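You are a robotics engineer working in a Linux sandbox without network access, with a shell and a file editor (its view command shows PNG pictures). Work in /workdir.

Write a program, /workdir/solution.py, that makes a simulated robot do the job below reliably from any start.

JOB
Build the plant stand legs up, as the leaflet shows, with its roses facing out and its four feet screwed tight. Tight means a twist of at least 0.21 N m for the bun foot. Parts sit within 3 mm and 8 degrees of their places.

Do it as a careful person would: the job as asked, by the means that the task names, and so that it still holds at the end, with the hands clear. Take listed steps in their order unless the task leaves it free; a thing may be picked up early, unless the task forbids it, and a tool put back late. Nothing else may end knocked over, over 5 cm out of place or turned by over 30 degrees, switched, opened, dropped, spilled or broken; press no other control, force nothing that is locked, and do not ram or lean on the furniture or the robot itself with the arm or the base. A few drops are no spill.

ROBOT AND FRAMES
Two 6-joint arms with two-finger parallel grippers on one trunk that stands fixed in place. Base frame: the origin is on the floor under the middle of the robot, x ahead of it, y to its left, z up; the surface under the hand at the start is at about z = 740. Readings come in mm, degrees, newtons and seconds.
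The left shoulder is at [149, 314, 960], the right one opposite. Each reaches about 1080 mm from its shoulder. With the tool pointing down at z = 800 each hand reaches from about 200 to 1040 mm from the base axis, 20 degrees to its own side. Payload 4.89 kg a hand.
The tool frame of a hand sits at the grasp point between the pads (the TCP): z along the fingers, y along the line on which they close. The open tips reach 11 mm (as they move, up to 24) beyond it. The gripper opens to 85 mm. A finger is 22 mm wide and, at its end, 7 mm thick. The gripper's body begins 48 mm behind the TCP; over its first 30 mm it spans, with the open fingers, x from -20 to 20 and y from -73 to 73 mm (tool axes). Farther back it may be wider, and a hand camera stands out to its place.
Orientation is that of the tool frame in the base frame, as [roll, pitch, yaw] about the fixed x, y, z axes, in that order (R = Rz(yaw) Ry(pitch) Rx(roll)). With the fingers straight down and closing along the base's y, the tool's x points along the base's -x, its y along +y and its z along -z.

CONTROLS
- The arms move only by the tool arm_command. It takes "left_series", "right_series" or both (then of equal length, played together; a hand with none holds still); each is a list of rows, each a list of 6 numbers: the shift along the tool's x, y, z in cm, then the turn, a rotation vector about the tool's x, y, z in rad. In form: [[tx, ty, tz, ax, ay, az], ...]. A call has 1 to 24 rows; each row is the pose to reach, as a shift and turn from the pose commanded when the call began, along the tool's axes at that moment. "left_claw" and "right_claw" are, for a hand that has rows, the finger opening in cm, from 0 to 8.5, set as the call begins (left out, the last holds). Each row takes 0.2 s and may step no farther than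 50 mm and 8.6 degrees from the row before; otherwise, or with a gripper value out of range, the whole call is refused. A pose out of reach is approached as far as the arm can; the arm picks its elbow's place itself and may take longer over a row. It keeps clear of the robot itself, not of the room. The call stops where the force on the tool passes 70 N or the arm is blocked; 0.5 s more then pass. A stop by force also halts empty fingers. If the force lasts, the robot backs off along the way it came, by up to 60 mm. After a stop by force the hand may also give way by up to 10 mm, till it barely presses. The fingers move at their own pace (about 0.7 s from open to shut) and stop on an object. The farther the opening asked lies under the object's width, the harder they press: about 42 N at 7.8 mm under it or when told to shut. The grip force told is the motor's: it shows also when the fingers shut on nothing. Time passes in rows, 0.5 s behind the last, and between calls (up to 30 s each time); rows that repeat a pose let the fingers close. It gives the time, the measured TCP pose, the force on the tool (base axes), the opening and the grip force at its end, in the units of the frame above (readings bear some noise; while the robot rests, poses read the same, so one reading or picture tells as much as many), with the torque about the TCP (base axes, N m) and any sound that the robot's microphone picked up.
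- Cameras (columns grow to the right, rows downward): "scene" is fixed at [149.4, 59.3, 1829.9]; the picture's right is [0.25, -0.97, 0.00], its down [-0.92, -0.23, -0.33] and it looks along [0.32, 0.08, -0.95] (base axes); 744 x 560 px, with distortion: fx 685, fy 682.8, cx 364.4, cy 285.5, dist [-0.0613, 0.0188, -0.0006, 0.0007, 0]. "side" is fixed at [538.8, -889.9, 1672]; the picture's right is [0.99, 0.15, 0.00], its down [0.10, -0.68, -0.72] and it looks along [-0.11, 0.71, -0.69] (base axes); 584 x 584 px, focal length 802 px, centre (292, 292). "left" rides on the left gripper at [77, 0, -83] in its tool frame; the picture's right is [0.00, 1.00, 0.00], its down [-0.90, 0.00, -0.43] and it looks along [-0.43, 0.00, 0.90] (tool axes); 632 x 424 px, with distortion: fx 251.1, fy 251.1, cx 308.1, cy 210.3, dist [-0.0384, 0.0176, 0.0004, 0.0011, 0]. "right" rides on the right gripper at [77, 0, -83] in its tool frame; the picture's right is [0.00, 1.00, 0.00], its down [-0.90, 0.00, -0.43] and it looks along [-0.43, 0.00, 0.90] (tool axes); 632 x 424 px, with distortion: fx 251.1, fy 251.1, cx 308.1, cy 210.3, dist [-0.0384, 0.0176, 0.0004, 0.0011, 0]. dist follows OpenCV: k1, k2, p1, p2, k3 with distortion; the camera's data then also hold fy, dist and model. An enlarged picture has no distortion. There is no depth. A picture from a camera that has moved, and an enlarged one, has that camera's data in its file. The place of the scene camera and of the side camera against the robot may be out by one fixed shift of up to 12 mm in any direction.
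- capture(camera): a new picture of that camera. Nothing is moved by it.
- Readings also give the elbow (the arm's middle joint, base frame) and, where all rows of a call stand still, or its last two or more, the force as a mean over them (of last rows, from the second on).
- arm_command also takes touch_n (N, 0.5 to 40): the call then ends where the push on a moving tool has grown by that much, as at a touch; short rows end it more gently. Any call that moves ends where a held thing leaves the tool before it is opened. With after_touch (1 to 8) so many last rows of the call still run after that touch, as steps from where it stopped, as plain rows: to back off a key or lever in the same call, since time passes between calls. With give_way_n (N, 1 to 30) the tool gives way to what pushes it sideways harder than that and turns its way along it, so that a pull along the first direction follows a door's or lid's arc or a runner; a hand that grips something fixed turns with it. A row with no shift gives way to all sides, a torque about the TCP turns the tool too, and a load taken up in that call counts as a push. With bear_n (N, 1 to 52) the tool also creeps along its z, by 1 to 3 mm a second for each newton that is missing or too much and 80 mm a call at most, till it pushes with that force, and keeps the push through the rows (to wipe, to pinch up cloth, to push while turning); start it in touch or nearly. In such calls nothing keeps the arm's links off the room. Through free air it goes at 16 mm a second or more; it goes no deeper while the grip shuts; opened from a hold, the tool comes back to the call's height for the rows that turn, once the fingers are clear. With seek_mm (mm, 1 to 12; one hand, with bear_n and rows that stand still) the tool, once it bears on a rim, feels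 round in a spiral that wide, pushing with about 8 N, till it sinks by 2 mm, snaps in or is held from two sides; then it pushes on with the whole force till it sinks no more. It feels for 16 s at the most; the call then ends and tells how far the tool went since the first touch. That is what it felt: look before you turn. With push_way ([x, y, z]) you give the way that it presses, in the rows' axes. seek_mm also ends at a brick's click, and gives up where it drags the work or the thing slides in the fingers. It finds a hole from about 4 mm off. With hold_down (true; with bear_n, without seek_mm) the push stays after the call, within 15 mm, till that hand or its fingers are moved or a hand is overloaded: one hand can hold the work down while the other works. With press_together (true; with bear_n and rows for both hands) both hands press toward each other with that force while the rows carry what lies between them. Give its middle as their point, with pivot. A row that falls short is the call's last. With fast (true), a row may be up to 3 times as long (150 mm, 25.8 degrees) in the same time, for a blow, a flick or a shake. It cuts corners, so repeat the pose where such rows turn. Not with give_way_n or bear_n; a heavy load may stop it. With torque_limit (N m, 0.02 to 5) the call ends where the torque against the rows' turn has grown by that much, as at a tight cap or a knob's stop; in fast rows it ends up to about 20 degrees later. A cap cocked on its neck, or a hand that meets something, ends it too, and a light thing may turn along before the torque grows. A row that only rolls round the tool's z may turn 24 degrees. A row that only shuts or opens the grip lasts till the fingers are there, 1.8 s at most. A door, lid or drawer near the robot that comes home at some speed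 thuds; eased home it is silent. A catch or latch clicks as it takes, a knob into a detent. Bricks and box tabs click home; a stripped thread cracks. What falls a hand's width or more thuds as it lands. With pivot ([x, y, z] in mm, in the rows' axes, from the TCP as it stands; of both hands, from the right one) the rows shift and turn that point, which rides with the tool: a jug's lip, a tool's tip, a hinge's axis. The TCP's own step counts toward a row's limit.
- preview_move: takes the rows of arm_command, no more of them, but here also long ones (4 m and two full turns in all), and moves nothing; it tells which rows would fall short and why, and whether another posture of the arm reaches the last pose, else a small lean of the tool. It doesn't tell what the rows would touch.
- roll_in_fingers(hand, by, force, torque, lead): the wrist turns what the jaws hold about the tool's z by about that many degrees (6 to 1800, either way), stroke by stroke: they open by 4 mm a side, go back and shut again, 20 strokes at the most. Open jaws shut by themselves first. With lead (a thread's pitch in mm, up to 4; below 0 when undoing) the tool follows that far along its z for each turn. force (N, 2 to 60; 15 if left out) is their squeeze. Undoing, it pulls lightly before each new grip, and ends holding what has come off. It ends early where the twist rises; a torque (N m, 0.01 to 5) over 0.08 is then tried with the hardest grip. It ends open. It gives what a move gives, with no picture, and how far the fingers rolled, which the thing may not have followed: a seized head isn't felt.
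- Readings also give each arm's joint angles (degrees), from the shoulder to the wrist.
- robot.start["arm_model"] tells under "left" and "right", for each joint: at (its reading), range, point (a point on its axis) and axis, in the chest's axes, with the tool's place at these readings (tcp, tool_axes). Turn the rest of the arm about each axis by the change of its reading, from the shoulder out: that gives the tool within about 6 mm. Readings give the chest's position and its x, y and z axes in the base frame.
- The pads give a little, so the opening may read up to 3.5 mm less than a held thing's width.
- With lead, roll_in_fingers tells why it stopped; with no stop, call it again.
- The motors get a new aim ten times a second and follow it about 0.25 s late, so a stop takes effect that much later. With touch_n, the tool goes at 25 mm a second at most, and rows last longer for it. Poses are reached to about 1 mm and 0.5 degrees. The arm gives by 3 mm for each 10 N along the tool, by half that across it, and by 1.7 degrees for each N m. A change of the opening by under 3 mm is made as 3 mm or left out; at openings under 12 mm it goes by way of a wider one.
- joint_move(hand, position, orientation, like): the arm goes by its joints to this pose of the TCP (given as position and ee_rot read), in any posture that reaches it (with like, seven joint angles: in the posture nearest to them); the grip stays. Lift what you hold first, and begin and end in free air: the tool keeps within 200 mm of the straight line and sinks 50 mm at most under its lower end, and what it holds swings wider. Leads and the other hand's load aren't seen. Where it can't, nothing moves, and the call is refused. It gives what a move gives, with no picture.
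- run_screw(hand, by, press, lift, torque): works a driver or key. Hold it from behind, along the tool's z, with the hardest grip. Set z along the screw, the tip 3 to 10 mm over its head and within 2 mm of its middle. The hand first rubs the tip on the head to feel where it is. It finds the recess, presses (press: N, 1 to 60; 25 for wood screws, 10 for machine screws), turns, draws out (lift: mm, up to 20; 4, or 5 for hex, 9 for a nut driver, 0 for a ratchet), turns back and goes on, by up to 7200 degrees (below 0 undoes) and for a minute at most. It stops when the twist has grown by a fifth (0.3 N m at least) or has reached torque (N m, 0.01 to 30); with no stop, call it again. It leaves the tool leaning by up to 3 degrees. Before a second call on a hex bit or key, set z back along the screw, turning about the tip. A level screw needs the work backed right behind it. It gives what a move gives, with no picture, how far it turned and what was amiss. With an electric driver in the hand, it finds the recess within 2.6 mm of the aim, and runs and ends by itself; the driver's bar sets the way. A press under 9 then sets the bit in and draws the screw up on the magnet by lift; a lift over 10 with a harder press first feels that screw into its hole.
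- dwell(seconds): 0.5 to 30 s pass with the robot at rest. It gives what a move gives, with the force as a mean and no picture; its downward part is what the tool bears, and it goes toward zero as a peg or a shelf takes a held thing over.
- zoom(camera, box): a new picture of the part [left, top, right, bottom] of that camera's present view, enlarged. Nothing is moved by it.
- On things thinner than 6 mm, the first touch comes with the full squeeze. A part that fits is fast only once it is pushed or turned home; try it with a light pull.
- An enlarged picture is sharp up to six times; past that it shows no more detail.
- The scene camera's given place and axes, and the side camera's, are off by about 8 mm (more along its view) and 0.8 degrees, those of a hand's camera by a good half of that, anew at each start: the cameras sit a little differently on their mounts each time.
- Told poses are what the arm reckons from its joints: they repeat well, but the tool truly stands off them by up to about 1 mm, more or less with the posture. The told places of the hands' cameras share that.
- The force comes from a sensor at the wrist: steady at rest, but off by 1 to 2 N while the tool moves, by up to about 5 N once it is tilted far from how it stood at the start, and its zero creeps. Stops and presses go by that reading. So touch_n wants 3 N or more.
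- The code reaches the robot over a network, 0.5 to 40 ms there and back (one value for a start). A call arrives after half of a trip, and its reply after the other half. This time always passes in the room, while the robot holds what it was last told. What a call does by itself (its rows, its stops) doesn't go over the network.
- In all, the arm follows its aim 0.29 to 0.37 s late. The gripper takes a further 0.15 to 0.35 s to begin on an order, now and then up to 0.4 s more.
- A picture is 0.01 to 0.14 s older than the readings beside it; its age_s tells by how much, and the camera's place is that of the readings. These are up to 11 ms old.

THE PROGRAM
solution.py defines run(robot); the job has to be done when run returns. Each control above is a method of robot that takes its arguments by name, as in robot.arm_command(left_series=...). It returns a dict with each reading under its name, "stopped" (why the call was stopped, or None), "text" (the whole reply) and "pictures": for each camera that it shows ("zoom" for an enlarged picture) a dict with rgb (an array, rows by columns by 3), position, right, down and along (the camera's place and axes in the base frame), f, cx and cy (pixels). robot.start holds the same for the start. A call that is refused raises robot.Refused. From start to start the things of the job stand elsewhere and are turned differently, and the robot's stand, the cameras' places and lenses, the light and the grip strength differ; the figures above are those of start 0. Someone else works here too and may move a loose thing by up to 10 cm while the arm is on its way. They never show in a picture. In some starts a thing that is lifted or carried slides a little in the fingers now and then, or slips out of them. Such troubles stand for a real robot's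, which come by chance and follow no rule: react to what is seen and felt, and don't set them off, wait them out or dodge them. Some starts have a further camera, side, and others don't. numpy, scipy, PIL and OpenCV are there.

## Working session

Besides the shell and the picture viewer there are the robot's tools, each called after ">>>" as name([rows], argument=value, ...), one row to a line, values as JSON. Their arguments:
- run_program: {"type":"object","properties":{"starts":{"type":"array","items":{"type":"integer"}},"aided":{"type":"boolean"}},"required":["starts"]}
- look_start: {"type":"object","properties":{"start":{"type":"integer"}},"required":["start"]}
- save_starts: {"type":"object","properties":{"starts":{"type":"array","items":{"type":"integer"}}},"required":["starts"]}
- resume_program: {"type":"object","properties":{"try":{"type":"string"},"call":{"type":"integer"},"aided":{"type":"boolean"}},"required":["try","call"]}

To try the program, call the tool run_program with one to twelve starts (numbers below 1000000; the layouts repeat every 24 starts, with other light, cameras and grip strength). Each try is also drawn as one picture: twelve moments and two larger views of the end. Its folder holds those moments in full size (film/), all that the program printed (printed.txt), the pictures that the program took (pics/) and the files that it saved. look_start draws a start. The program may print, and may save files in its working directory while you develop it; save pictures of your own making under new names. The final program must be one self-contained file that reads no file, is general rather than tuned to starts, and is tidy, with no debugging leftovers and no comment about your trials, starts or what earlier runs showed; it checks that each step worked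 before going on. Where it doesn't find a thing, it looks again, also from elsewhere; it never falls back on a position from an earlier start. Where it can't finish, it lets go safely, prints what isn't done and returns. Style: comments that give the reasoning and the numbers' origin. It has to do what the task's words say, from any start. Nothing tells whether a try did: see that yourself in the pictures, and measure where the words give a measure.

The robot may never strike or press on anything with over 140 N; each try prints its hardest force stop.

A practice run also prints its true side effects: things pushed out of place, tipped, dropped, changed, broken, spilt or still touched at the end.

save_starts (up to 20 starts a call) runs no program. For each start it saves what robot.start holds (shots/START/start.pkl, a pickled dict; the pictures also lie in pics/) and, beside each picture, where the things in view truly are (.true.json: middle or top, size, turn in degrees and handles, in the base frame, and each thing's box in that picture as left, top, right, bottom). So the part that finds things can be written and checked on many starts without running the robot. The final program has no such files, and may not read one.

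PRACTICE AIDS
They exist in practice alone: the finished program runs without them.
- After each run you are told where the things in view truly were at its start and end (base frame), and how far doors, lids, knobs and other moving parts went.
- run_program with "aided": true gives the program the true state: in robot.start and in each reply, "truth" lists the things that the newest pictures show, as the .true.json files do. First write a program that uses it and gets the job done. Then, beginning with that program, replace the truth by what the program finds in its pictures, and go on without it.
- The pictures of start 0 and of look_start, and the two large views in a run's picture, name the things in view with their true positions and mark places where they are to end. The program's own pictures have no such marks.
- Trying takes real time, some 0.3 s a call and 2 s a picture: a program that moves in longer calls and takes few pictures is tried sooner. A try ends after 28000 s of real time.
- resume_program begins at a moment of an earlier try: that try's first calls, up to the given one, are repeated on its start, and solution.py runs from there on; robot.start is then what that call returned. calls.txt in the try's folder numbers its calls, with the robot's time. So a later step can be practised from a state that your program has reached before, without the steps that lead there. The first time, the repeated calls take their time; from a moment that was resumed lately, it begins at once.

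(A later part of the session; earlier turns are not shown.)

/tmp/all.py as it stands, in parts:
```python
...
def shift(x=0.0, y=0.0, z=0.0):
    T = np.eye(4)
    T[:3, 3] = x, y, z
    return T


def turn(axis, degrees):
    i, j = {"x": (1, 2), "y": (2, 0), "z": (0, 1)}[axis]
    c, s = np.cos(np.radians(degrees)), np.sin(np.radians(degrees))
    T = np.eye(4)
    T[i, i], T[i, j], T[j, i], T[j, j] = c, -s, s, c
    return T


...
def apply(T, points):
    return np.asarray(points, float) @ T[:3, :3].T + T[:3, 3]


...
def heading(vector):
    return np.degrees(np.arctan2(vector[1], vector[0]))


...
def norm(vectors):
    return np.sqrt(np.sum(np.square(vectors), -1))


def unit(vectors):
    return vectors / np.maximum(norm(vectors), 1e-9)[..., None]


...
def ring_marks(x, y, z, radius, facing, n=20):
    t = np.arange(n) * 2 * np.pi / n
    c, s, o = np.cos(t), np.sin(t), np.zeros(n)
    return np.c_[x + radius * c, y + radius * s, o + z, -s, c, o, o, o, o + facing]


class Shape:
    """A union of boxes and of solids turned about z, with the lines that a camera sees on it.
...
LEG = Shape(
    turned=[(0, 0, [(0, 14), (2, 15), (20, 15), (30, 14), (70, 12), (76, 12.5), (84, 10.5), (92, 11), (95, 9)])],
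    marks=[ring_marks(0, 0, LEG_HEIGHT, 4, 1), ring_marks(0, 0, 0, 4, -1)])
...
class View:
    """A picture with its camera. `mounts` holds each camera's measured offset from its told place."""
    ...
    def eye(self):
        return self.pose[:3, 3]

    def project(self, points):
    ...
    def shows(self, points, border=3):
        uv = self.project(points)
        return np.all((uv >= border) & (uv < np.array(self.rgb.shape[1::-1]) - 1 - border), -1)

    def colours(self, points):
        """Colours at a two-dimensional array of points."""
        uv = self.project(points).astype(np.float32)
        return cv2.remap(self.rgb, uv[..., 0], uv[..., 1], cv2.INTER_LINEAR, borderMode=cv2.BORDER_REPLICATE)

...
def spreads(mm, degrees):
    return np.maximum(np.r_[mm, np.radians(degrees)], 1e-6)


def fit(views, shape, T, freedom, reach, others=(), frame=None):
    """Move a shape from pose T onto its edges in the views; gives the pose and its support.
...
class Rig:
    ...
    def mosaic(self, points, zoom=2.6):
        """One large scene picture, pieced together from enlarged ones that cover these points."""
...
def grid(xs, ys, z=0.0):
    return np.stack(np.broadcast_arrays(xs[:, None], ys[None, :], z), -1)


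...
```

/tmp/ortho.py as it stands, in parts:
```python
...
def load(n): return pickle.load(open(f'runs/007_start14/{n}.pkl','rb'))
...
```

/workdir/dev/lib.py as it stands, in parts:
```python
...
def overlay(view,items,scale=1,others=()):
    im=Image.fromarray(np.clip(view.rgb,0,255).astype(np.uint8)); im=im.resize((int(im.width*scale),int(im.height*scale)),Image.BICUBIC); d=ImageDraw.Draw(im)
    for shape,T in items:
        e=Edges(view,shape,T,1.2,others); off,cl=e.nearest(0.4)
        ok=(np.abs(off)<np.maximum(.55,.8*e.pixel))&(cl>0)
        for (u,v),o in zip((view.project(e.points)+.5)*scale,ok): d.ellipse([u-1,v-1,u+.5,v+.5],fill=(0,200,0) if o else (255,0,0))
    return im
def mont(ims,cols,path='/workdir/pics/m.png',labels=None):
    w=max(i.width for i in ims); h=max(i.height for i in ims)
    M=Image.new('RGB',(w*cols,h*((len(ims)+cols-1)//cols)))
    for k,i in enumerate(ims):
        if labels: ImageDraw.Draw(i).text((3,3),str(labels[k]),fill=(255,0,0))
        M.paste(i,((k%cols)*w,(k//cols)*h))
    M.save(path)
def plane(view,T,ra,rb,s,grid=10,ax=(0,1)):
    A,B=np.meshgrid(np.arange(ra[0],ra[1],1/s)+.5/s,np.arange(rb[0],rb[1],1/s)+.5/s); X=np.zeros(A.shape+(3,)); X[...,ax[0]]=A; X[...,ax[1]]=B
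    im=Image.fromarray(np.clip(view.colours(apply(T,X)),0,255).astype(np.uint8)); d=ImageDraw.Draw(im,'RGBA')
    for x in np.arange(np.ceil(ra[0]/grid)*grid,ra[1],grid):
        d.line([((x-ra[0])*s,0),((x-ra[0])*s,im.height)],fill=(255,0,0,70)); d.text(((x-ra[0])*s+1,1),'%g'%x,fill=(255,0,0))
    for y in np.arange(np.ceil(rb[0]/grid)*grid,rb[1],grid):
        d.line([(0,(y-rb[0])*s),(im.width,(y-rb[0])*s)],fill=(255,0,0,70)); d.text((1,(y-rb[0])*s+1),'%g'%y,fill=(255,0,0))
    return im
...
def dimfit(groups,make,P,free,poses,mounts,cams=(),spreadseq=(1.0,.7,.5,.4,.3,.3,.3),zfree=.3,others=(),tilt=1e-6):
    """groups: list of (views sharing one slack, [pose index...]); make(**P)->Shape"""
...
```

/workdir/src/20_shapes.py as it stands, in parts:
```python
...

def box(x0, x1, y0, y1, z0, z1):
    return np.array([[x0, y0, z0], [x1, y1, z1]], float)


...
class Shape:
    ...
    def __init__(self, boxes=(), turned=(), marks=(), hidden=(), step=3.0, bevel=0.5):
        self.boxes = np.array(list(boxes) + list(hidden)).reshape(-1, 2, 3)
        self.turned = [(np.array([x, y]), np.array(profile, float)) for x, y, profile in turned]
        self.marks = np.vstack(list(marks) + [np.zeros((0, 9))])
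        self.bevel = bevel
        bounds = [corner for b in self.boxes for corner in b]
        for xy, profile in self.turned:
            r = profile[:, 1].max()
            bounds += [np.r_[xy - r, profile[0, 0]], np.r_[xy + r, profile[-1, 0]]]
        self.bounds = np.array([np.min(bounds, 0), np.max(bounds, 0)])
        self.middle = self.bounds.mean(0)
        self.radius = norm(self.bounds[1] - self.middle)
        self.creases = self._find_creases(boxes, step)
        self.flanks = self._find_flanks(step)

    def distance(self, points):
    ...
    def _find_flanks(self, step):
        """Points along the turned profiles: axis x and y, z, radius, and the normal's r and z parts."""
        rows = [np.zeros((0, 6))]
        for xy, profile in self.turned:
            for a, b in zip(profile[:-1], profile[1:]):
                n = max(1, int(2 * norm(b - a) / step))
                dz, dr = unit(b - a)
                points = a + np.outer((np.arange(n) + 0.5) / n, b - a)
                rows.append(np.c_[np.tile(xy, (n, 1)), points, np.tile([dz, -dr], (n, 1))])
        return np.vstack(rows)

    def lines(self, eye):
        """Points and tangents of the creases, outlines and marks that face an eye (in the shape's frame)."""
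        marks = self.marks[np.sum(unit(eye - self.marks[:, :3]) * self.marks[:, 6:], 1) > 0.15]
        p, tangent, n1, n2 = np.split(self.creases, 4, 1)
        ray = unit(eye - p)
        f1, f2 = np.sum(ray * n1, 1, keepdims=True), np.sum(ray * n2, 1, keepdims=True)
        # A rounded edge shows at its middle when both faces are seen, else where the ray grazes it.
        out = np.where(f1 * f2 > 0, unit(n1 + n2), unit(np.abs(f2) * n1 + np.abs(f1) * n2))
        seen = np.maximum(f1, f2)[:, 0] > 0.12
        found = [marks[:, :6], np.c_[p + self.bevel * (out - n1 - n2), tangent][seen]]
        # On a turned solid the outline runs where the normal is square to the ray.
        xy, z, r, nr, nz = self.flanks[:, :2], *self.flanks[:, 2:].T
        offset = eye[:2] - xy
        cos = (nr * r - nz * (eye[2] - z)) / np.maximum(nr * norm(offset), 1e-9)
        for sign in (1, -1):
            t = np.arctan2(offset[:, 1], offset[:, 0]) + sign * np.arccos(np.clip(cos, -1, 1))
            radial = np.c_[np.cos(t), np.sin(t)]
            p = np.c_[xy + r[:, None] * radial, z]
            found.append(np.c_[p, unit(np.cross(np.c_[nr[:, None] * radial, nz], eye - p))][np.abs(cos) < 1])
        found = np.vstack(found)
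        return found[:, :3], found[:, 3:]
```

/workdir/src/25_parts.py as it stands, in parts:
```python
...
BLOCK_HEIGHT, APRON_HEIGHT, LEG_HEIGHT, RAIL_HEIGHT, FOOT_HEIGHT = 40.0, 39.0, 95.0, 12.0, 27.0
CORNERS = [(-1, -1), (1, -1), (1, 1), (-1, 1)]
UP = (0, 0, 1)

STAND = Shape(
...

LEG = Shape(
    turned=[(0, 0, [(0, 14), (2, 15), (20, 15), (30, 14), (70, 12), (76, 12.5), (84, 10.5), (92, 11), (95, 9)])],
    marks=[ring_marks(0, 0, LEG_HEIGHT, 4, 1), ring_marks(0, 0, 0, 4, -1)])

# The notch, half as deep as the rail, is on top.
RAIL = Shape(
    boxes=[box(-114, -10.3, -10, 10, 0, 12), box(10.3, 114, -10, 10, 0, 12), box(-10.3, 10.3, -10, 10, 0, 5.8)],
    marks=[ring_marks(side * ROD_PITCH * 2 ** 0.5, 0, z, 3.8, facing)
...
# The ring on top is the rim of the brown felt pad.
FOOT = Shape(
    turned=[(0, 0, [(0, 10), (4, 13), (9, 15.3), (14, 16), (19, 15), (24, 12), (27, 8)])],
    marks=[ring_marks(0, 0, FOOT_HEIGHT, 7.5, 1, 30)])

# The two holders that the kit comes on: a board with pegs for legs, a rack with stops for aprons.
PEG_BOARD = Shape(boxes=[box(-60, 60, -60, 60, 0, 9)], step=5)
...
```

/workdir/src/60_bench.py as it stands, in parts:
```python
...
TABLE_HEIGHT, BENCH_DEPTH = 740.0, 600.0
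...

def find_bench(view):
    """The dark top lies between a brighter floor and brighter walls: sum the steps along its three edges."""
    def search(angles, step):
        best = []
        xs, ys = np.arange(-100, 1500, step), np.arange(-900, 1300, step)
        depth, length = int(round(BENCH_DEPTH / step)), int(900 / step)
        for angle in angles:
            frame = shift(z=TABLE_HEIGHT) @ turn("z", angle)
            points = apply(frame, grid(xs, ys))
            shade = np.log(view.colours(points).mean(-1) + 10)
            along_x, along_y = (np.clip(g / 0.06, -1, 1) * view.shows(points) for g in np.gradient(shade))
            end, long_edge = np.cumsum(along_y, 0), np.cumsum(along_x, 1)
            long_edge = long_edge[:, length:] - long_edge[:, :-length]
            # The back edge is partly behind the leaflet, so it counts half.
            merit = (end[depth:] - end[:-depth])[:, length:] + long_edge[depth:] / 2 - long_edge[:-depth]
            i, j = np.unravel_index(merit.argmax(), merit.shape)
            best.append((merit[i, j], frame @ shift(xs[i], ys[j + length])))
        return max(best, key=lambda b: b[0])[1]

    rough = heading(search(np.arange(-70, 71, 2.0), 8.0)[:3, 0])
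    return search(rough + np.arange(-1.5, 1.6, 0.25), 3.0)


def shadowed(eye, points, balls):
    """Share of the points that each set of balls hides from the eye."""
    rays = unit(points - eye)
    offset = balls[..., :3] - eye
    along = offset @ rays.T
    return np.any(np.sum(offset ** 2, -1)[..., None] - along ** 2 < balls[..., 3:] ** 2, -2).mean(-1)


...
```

View /workdir/pics/m.png

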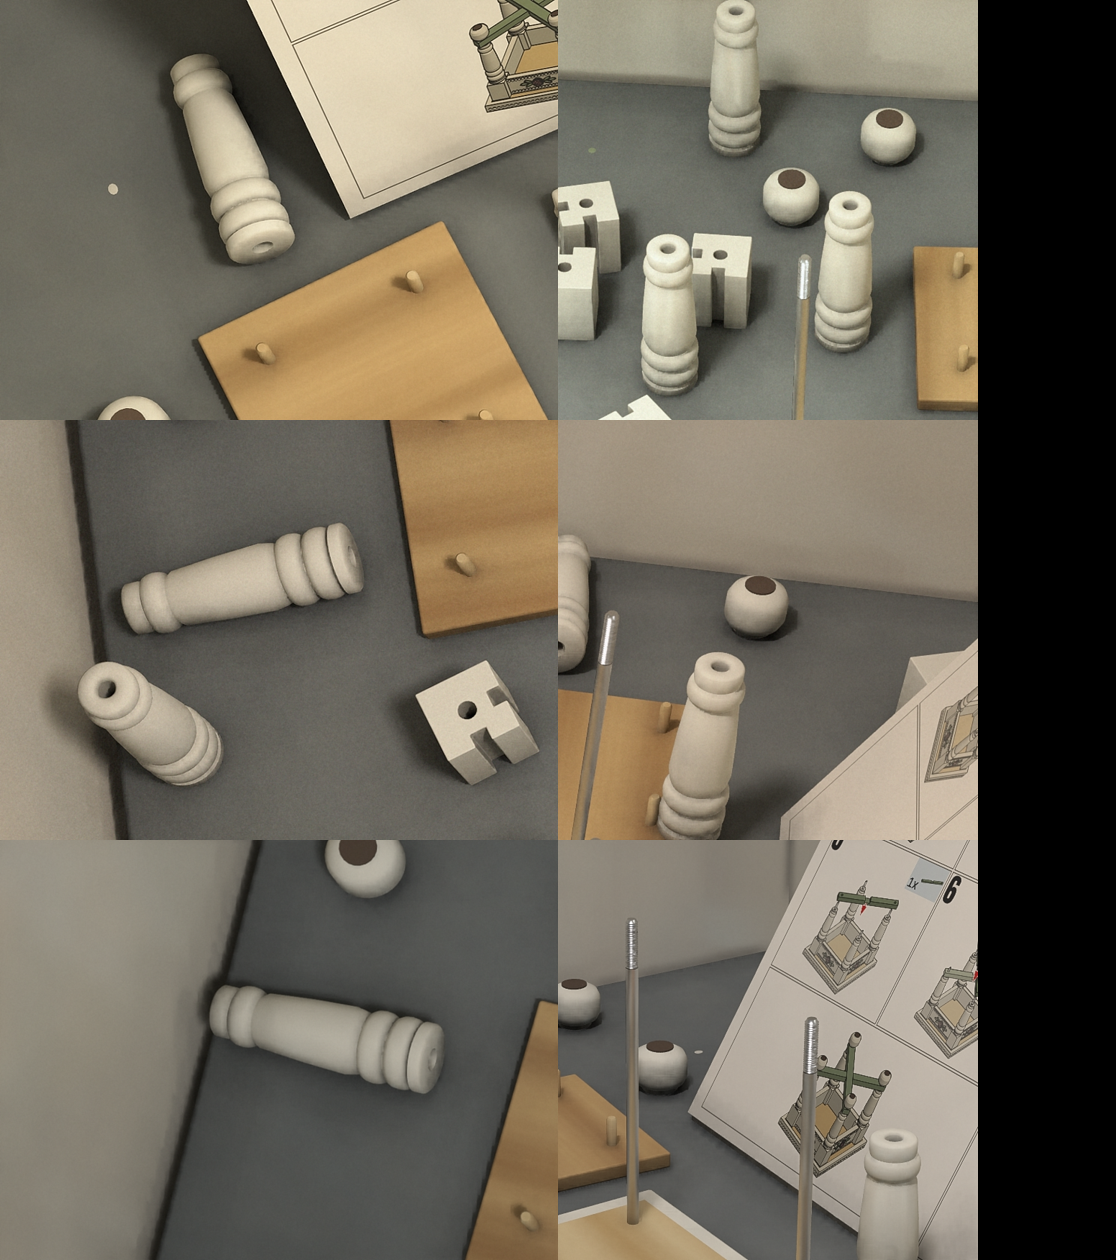

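```bash
cd /workdir && python3 - <<'E'
import sys; sys.path.insert(0,'dev')
from lib import *
M={c:np.eye(4) for c in('scene','left','right','side')}
ims=[]
for s in (6,23):
    Z=pickle.load(open(f'runs/010_start{s}/zooms.pkl','rb')); p,t=Z['turned leg','scene']; v=View('scene',p,M)
    # segment the leg, take its principal axis
    c=np.array(t['centre'],float)
    best=None
    for yaw in range(60,121,4):
        for dx in range(-30,31,10):
          for dy in range(-30,31,10):
            T=shift(*(c+[dx,dy,0]))@turn('z',yaw)@turn('y',93)@shift(z=-47.5)
            pts=apply(T,np.array([[0,y,z] for z in np.linspace(3,92,20) for y in(-9,0,9)]))[None]
            sc=np.percentile(v.colours(pts).mean(-1),15)
            if best is None or sc>best[0]: best=(sc,T)
    T,sup=fit([v],LEG,best[1],spreads([10,10,.01],[.01,.01,8]),10); T,sup=fit([v],LEG,T,spreads([10,10,.01],[.01,.01,8]),4); print(sup,T[:3,3])
    z=T[:3,2]; e=v.eye-apply(T,[0,0,47]); y=unit(np.cross(e,z)); F=np.eye(4); F[:3,0]=z; F[:3,1]=y; F[:3,2]=np.cross(z,y); F[:3,3]=T[:3,3]
    print('view angle',np.degrees(np.arcsin(unit(e)@z)))
    ims.append(plane(v,F,(-10,105),(-20,20),12,5))
mont(ims,1)
E
```

```text
0.648420279786886 [794.45 640.17 756.49]
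view angle -16.892643643401485
0.5581751505356195 [730.01 675.51 756.49]
view angle -21.07544376087737
```

View /workdir/pics/m.png

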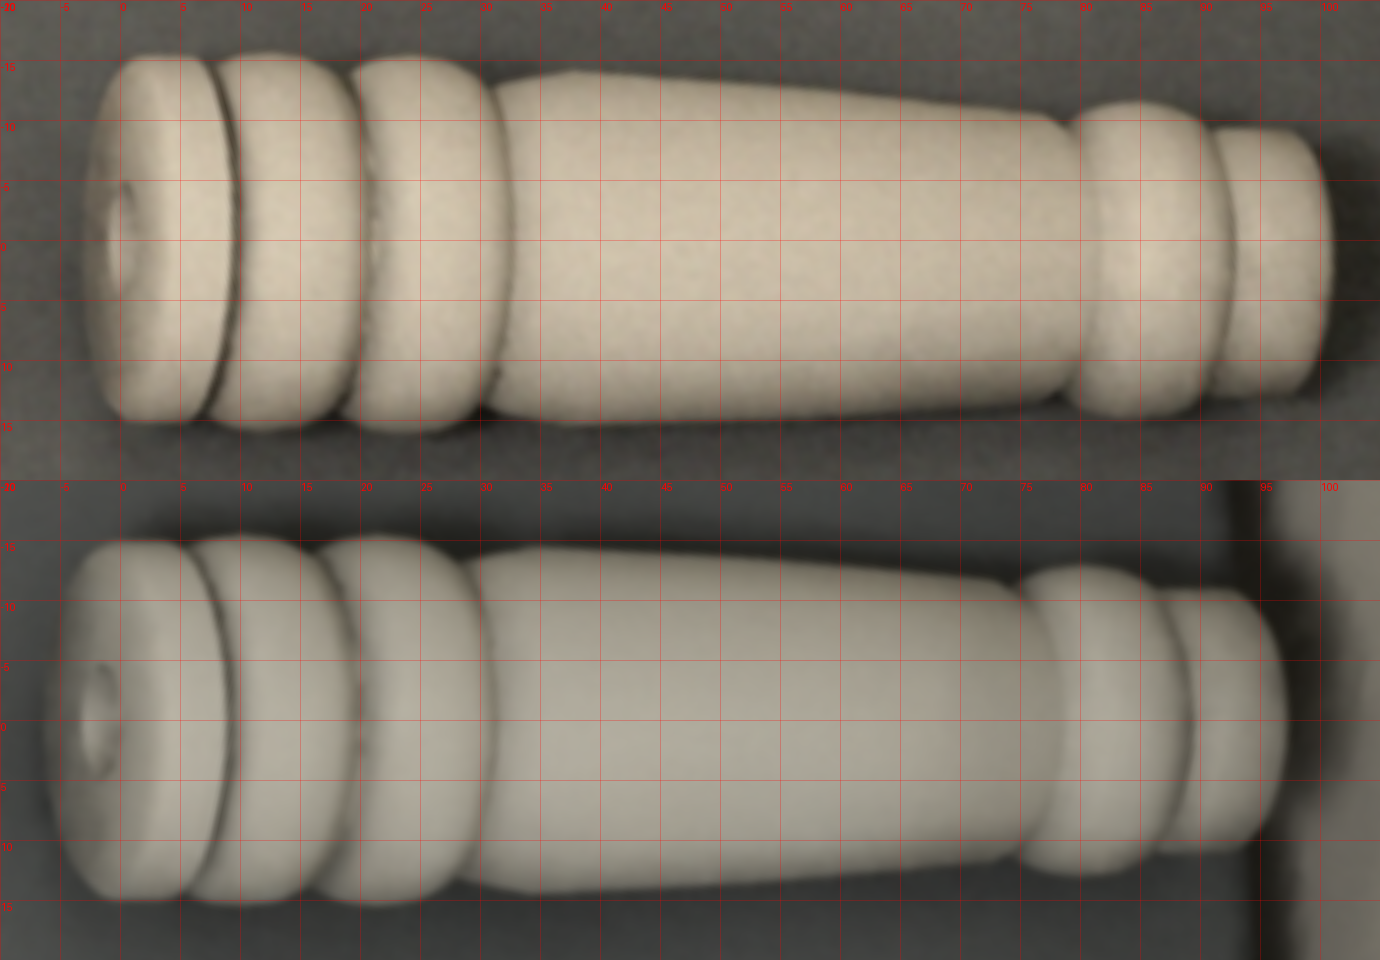

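```bash
cd /workdir && python3 - <<'E'
p='/workdir/src/25_parts.py'; s=open(p).read()
a=s.index('LEG = Shape('); b=s.index('# The notch')
s=s[:a]+'''LEG = Shape(
    turned=[(0, 0, [(0, 13.6), (1.3, 15), (5.5, 15), (7, 14), (9, 15), (11.8, 15.4), (14.6, 15), (17.3, 13.8), (20, 15),
                    (23, 15.4), (26, 14.8), (29, 13), (36, 14.3), (55, 13.3), (74, 11.7), (77, 10.8), (79.5, 12.4),
                    (82, 12.9), (84.5, 12.4), (87, 11), (93.7, 11), (95, 9.8)])],
    marks=[ring_marks(0, 0, LEG_HEIGHT, 4.3, 1), ring_marks(0, 0, 0, 4.5, -1)])

'''+s[b:]
open(p,'w').write(s)
E
cat > /tmp/t3.py <<'E'
import sys; sys.path.insert(0,'/workdir/dev')
from lib import *
M={c:np.eye(4) for c in('scene','left','right','side')}
def make(r0,r1,r2,r3,r4,r5,r6,pad):
    return Shape(turned=[(0,0,[(0,r0),(3,r1),(7.5,r2),(13,r3),(18.5,r4),(23,r5),(26,r6),(27,pad)])],marks=[ring_marks(0,0,27,pad,1,30)])
P=dict(r0=9,r1=12.5,r2=15,r3=16,r4=15,r5=12.3,r6=9,pad=7.7)
S=make(**P); groups=[]; poses=[]; views=[]
for s in (0,4,6,8,10,19,21,23):
    Z=pickle.load(open(f'/workdir/runs/010_start{s}/zooms.pkl','rb'))
    for c in ('scene','side'):
        p,t=Z['bun foot',c]; v=View(c,p,M); best=None
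        for dx in (-24,-12,0,12,24):
          for dy in (-24,-12,0,12,24):
            T,sup=fit([v],S,shift(t['centre'][0]+dx,t['centre'][1]+dy,740),spreads([10,10,.01],[.01]*3),8)
            if best is None or sup>best[1]: best=(T,sup)
        print(s,c,round(best[1],2))
        if best[1]>.5: groups.append(([v],[len(poses)])); poses.append(best[0]); views.append(v)
P=dimfit(groups,make,P,list(P),poses,M,zfree=8)
S=make(**P)
ims=[]
for v,T in zip(views,poses):
    u=v.project(apply(T,[0,0,13])); im=overlay(v,[(S,T)],2); ims.append(im.crop((int(2*u[0]-140),int(2*u[1]-140),int(2*u[0]+140),int(2*u[1]+140))))
mont(ims,5)
E
python3 /tmp/t3.py
```

```text
0 scene 0.71
0 side 0.51
4 scene 0.64
4 side 0.53
6 scene 0.61
6 side 0.6
8 scene 0.59
8 side 0.39
10 scene 0.7
10 side 0.64
19 scene 0.71
19 side 0.65
21 scene 0.79
21 side 0.77
23 scene 0.71
23 side 0.32
{'r0': '9.73+-0.20', 'r1': '12.53+-0.15', 'r2': '15.90+-0.08', 'r3': '16.19+-0.06', 'r4': '16.04+-0.07', 'r5': '12.10+-0.26', 'r6': '8.77+-0.22', 'pad': '8.06+-0.01'} rms 0.123 595
```

View /workdir/pics/m.png

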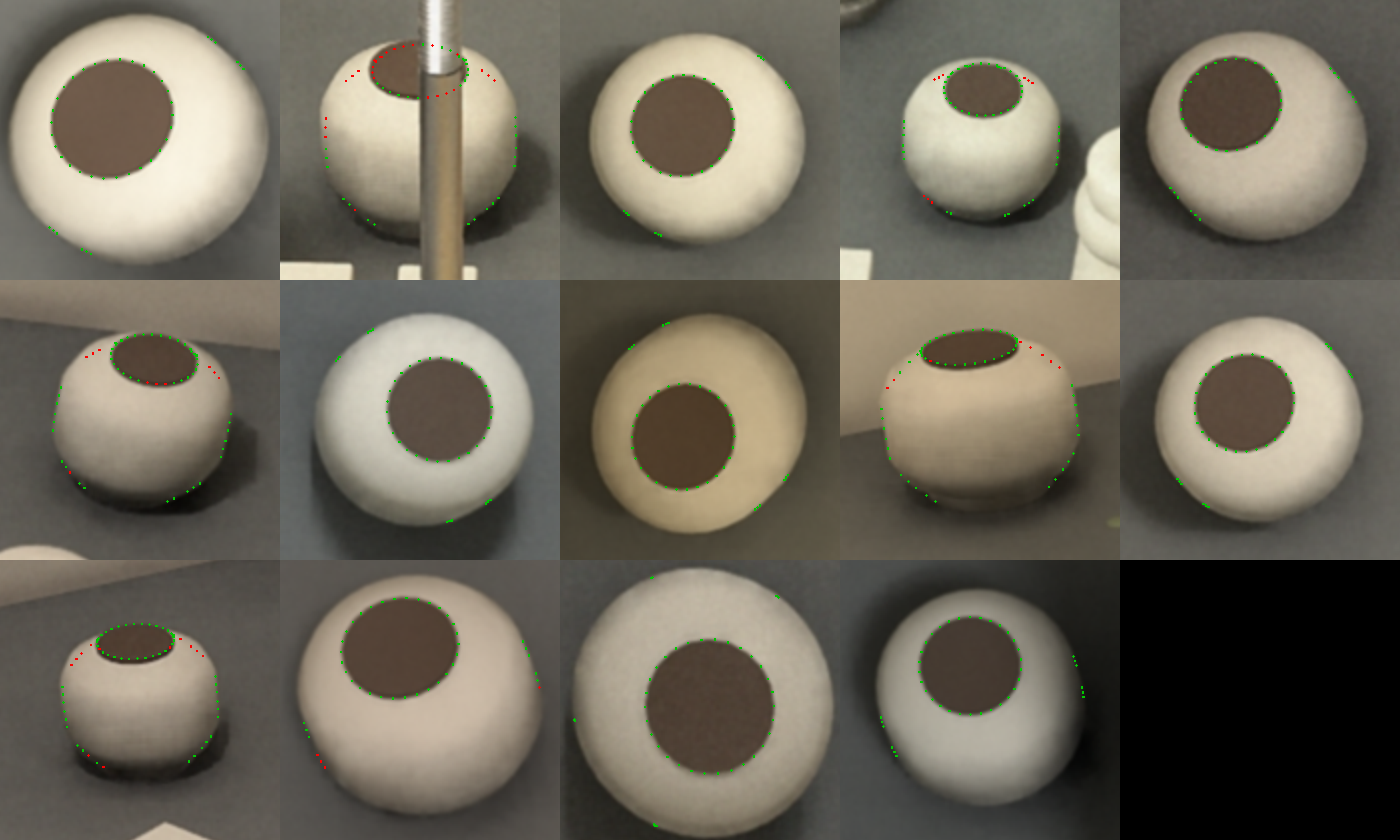

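```bash
cd /workdir && python3 - <<'E'
p='/workdir/src/20_shapes.py'; s=open(p).read()
s=s.replace('''        self.flanks = self._find_flanks(step)
''','''        self.flanks, self.rims = self._find_flanks(step), self._find_rims(step)
''')
s=s.replace('''    def lines(self, eye):''','''    def _find_rims(self, step):
        """Points round the outer corners of the turned profiles: point, tangent, both normals."""
        rows = [np.zeros((0, 12))]
        for xy, profile in self.turned:
            slopes = unit(np.diff(np.vstack([[profile[0, 0], 0], profile, [profile[-1, 0], 0]]), axis=0))
            for (z, r), below, above in zip(profile, slopes, slopes[1:]):
                if below[1] > above[1]:
                    ring = ring_marks(*xy, z, r, 1, int(2 * np.pi * r / step) + 6)
                    radial = np.cross(ring[:, 3:6], UP)
                    rows.append(np.c_[ring[:, :6], *(dz * radial - dr * UP for dz, dr in (below, above))])
        return np.vstack(rows)

    def lines(self, eye):''')
s=s.replace('''        # On a turned solid the outline runs where the normal is square to the ray.
''','''        # On a turned solid the outline runs where the surface turns away from the eye.
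        p, tangent, n1, n2 = np.split(self.rims, 4, 1)
        found.append(self.rims[np.sum((eye - p) * n1, 1) * np.sum((eye - p) * n2, 1) < 0, :6])
''')
s=s.replace('''def box(x0''','''UP = np.array([0.0, 0.0, 1.0])


def box(x0''')
s=s.replace("n = max(1, int(2 * norm(b - a) / step))","n = max(1, int(norm(b - a) / step))")
open(p,'w').write(s)
p='/workdir/src/25_parts.py'; s=open(p).read()
s=s.replace("UP = (0, 0, 1)\n","")
open(p,'w').write(s)
p='/tmp/t3.py'; s=open(p).read()
s=s.replace("[(0,r0),(3,r1),(7.5,r2),(13,r3),(18.5,r4),(23,r5),(26,r6),(27,pad)]","[(0,r0),(3,r1),(8,r2),(17.5,r3),(21,r4),(24,r5),(26,r6),(26.1,pad),(27,pad)]").replace("r0=9,r1=12.5,r2=15,r3=16,r4=15,r5=12.3,r6=9,pad=7.7","r0=10,r1=12.8,r2=16,r3=16,r4=15,r5=12.8,r6=10.3,pad=8").replace("marks=[ring_marks(0,0,27,pad,1,30)])","marks=[ring_marks(0,0,27,pad,1,24)],step=2)")
open(p,'w').write(s)
E
python3 -V; python3 /tmp/t3.py | tail -1
```

```text
Python 3.13.15
{'r0': '9.79+-0.09', 'r1': '12.53+-0.08', 'r2': '15.74+-0.03', 'r3': '16.17+-0.02', 'r4': '15.21+-0.03', 'r5': '13.11+-0.06', 'r6': '10.06+-0.14', 'pad': '7.98+-0.01'} rms 0.127 1385
```

View /workdir/pics/m.png

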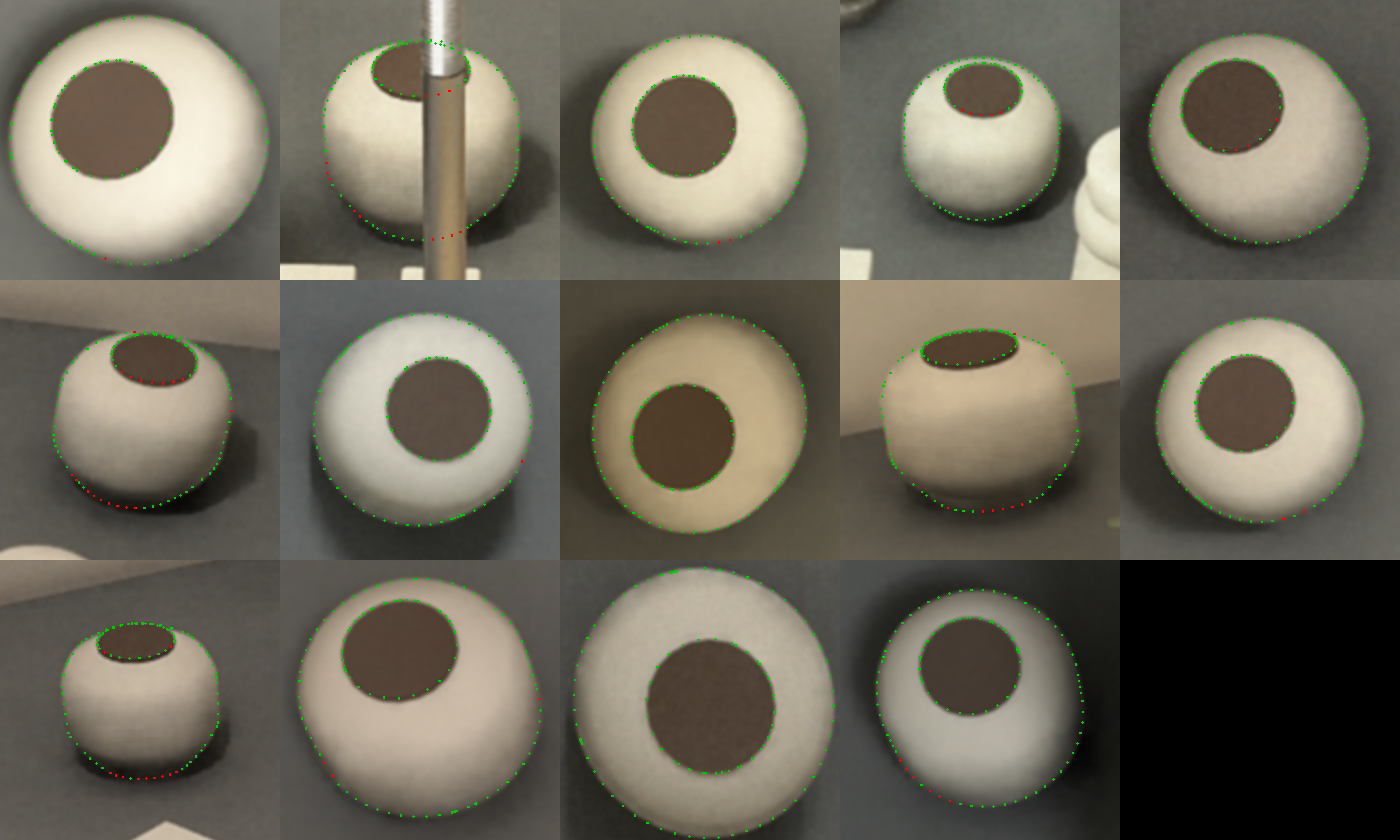

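```bash
cd /workdir && python3 - <<'E'
p='/workdir/src/25_parts.py'; s=open(p).read()
a=s.index('FOOT = Shape('); b=s.index('# The two holders')
s=s[:a]+'''FOOT = Shape(
    turned=[(0, 0, [(0, 9.8), (3, 12.5), (8, 15.7), (17.5, 16.1), (21, 15.2), (24, 13.1), (26.5, 9.4)])],
    marks=[ring_marks(0, 0, 26.5, 8.1, 1, 30), ring_marks(0, 0, 0, 3.5, -1)], step=2.5)

'''+s[b:]
open(p,'w').write(s)
E
cat >> dev/lib.py <<'E'
def mosaics():
    out={}
    for f in sorted(glob.glob('/workdir/runs/*/mosaic.pkl')):
        out[int(f.split('start')[1].split('/')[0])]=f
    return dict(sorted(out.items()))
def truth(s):
    f=glob.glob(f'/workdir/shots/{s%24}/pics/*scene*.true.json')
    return json.load(open(f[0]))['things'] if f else []
E
cat > /tmp/t4.py <<'E'
import sys; sys.path.insert(0,'/workdir/dev')
from lib import *
M={c:np.eye(4) for c in('scene','left','right','side')}
ims=[]
for s,f in mosaics().items():
    d=pickle.load(open(f,'rb')); v=View('scene',d['mosaic'],M); bench=d['bench']
    C=1.5; xs=np.arange(0,600,C); ys=np.arange(-1000,0,C); pts=apply(bench,grid(xs,ys)); t=time.time()
    col=np.log(v.colours(pts)+8); seen=v.shows(pts)&(col.max(-1)>2.6)
    shade=col.mean(-1); tint=np.stack([col[...,0]-col[...,2],col[...,1]-(col[...,0]+col[...,2])/2],-1)
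    feat=np.dstack([shade,tint])
    dark=seen&(shade<np.percentile(shade[seen],45))
    ground=np.median(feat[dark],0)
    for k in range(3):
        rel=feat-ground
        bare=(seen&(norm(rel[...,1:])<.07)&(rel[...,0]<(.5 if k==0 else .2))&(rel[...,0]>(-1 if k==0 else -.35))).astype(np.float32)
        w=cv2.blur(cv2.blur(np.dstack([feat*bare[...,None],bare]).astype(np.float32),(45,45)),(45,45))
        ground=(w[...,:3]+1e-3*np.median(feat[bare>0],0))/(w[...,3:]+1e-3)
    rel=feat-ground
    im=np.clip(np.dstack([rel[...,1]/.8,rel[...,2]/.3,rel[...,0]/.8])*255,0,255)[::-1,::-1]*seen[::-1,::-1,None]
    print(s,round(time.time()-t,2))
    ims.append(Image.fromarray(im.astype(np.uint8)))
mont(ims,3,labels=list(mosaics()))
E
python3 /tmp/t4.py
```

```text
0 0.14
1 0.14
4 0.14
5 0.13
6 0.14
8 0.15
10 0.12
17 0.12
19 0.17
21 0.13
23 0.13
```

View /workdir/pics/m.png

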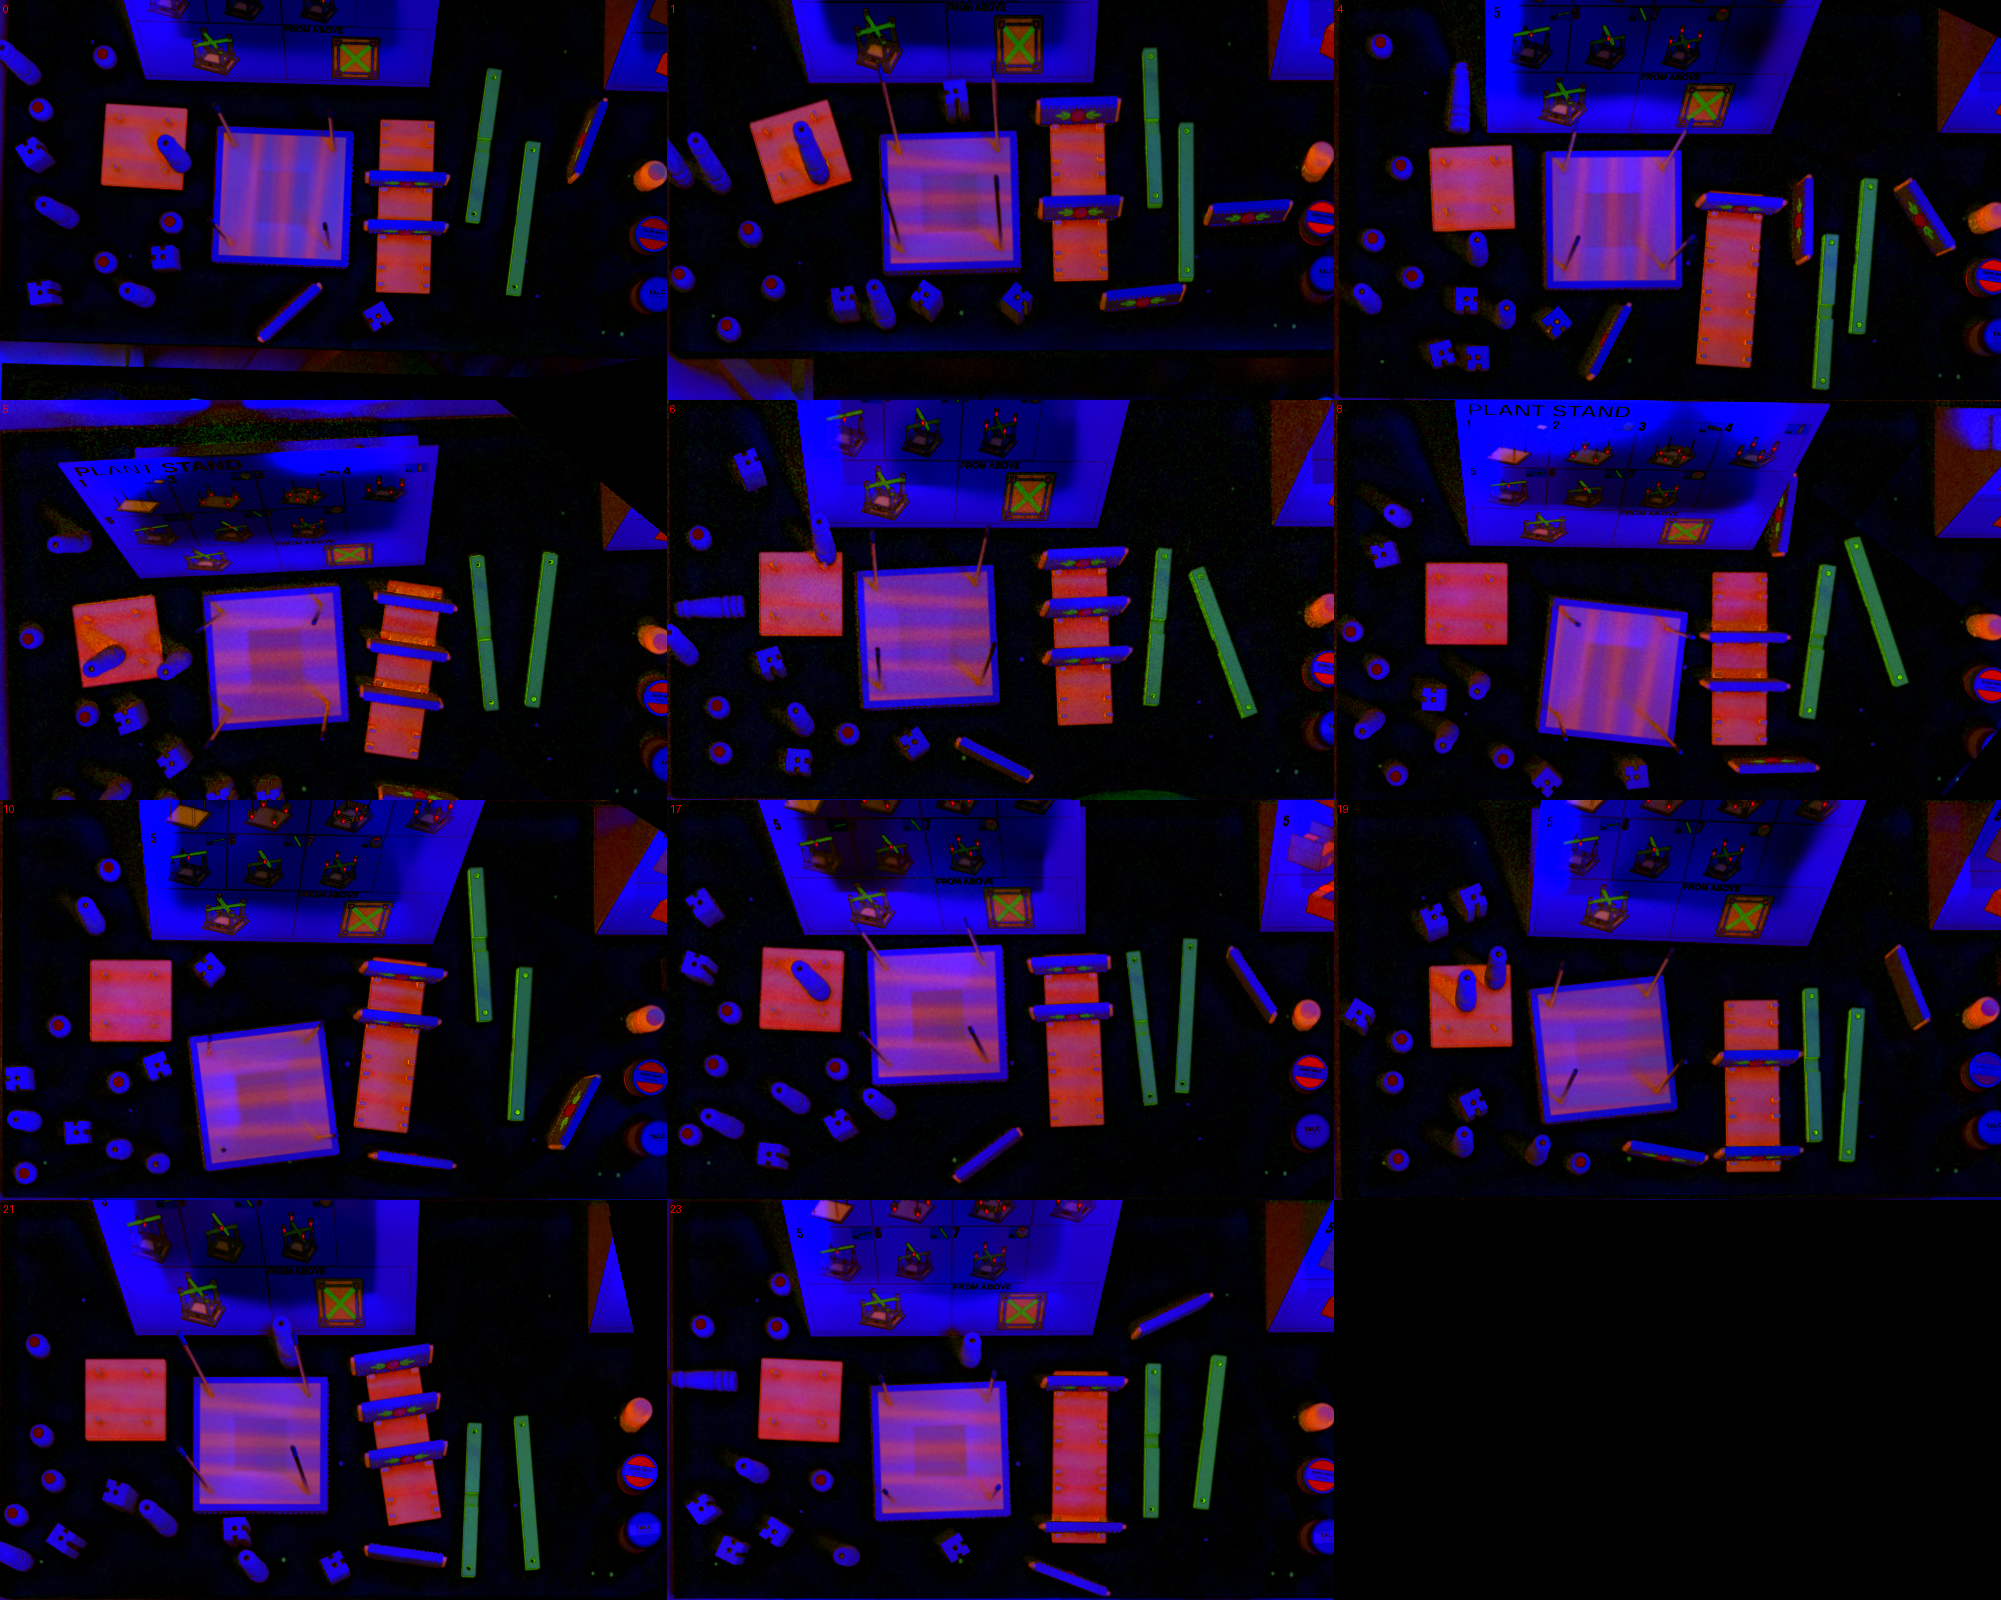

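```bash
cd /workdir && python3 - <<'E'
p='/workdir/src/60_bench.py'; s=open(p).read()
a=s.index('def find_bench'); b=s.index('def shadowed')
s=s[:a]+'''def tones(rgb):
    """Shade, warmth and greenness as logarithms, in which a change of the light is a mere offset."""
    return np.log(rgb + 8) @ np.array([[1 / 3, 1, -0.5], [1 / 3, 0, 1], [1 / 3, -1, -0.5]], np.float32)


def find_bench(view):
    """Where the top's own colour ends along three sides: brighter, warmer walls at the left and behind."""
    rows, columns = view.rgb.shape[:2]
    middle = tones(view.rgb[rows // 4:-rows // 4:3, columns // 4:-columns // 4:3]).reshape(-1, 3)
    top = np.median(middle[middle[:, 0] < np.percentile(middle[:, 0], 40)], 0)

    def search(frames, xs, ys):
        step = xs[1] - xs[0]
        depth, length, best = round(BENCH_DEPTH / step), int(900 / step), []
        for frame in frames:
            points = apply(frame, grid(xs, ys))
            tone, seen = tones(view.colours(points)) - top, view.shows(points, 8)
            like_top = cv2.blur(np.float32(norm(tone * [1.2, 14, 14]) < 1), (3, 3))
            along_x, along_y = (np.roll(tone, -1, k) - np.roll(tone, 1, k) for k in (0, 1))
            end = np.clip(along_y @ [2.5, 4, 0] - 0.15, 0, 1) * np.roll(like_top, 2, 1)
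            back = np.clip(along_x @ [2.5, 4, 0] - 0.15, 0, 1) * np.roll(like_top, 2, 0)
            front = np.clip(5 * np.abs(along_x[..., 0]) - 0.3, 0, 1) * np.roll(like_top, -2, 0)
            end, back, front = np.cumsum(end * seen, 0), np.cumsum(back * seen, 1), np.cumsum(front * seen, 1)
            back, front = (sums[:, length:] - sums[:, :-length] for sums in (back, front))
            merit = (end[depth:] - end[:-depth])[:, length:] + 1.5 * back[depth:] + 0.5 * front[:-depth]
            i, j = np.unravel_index(merit.argmax(), merit.shape)
            best.append((merit[i, j], frame @ shift(xs[i], ys[j + length])))
        return max(best, key=lambda b: b[0])[1]

    rough = search([shift(z=TABLE_HEIGHT) @ turn("z", a) for a in range(-70, 71, 2)],
                   np.arange(-100, 1500, 10.0), np.arange(-900, 1300, 10.0))
    return search([rough @ turn("z", a) for a in np.arange(-2, 2.1, 0.25)], np.arange(-30, 630, 3.0), np.arange(-930, 30, 3.0))


'''+s[b:]
open(p,'w').write(s)
E
cat > /tmp/t5.py <<'E'
import sys; sys.path.insert(0,'/workdir/dev')
from lib import *
M={c:np.eye(4) for c in('scene','left','right','side')}
ims=[];lab=[]
pics=[(s,pickle.load(open(f'/workdir/shots/{s}/start.pkl','rb'))['pictures']['scene']) for s in range(24)]+[('p%d'%s,pickle.load(open(f,'rb'))['scene']) for s,f in mosaics().items()]
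for s,p in pics:
    v=View('scene',p,M); t=time.time(); b=find_bench(v); print(s,b[:2,3].round(),round(heading(b[:3,0]),1),round(time.time()-t,1),end=' | ')
    im=v.colours(apply(b,grid(np.arange(660,-60,-4.),np.arange(60,-1060,-4.)))).astype(np.uint8)
    cv2.rectangle(im,(15,15),(290,165),(255,0,0)); ims.append(Image.fromarray(im)); lab.append(s)
mont(ims,6,labels=lab)
E
python3 /tmp/t5.py
```

```text
0 [-25. 595.] 0.5 0.5 | 1 [891.  39.] -45.0 0.5 | 2 [826.  -0.] -45.2 0.5 | 3 [854. -41.] -44.2 0.5 | 4 [521. 657.] 0.2 0.5 | 5 [440. 654.] 0.5 0.5 | 6 [320. 527.] 0.0 0.5 | 7 [844.  78.] -44.2 0.5 | 8 [507. 593.] -0.2 0.5 | 9 [842.  11.] -46.0 0.5 | 10 [875. 103.] -45.2 0.5 | 11 [501. 657.] 0.8 0.5 | 12 [500. 807.] 0.5 0.5 | 13 [839.   5.] -44.7 0.5 | 14 [494. 734.] 0.0 0.5 | 15 [494. 607.] 0.0 0.5 | 16 [486. 697.] 0.2 0.5 | 17 [470. 581.] 0.2 0.5 | 18 [450. 593.] -0.2 0.5 | 19 [507. 610.] 0.2 0.5 | 20 [461. 702.] 0.8 0.5 | 21 [247. 627.] 0.2 0.5 | 22 [510. 753.] -0.5 0.5 | 23 [406. 777.] -0.5 0.5 | p0 [178. 593.] 1.0 0.5 | p1 [892.  37.] -45.0 0.5 | p4 [521. 657.] 0.0 0.5 | p5 [440. 654.] 0.5 0.5 | p6 [514. 757.] 0.0 0.5 | p8 [507. 593.] -0.2 0.5 | p10 [875. 103.] -45.2 0.5 | p17 [470. 581.] 0.2 0.5 | p19 [507. 613.] -0.2 0.5 | p21 [247. 627.] 0.5 0.5 | p23 [406. 777.] -0.5 0.5 | 
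```

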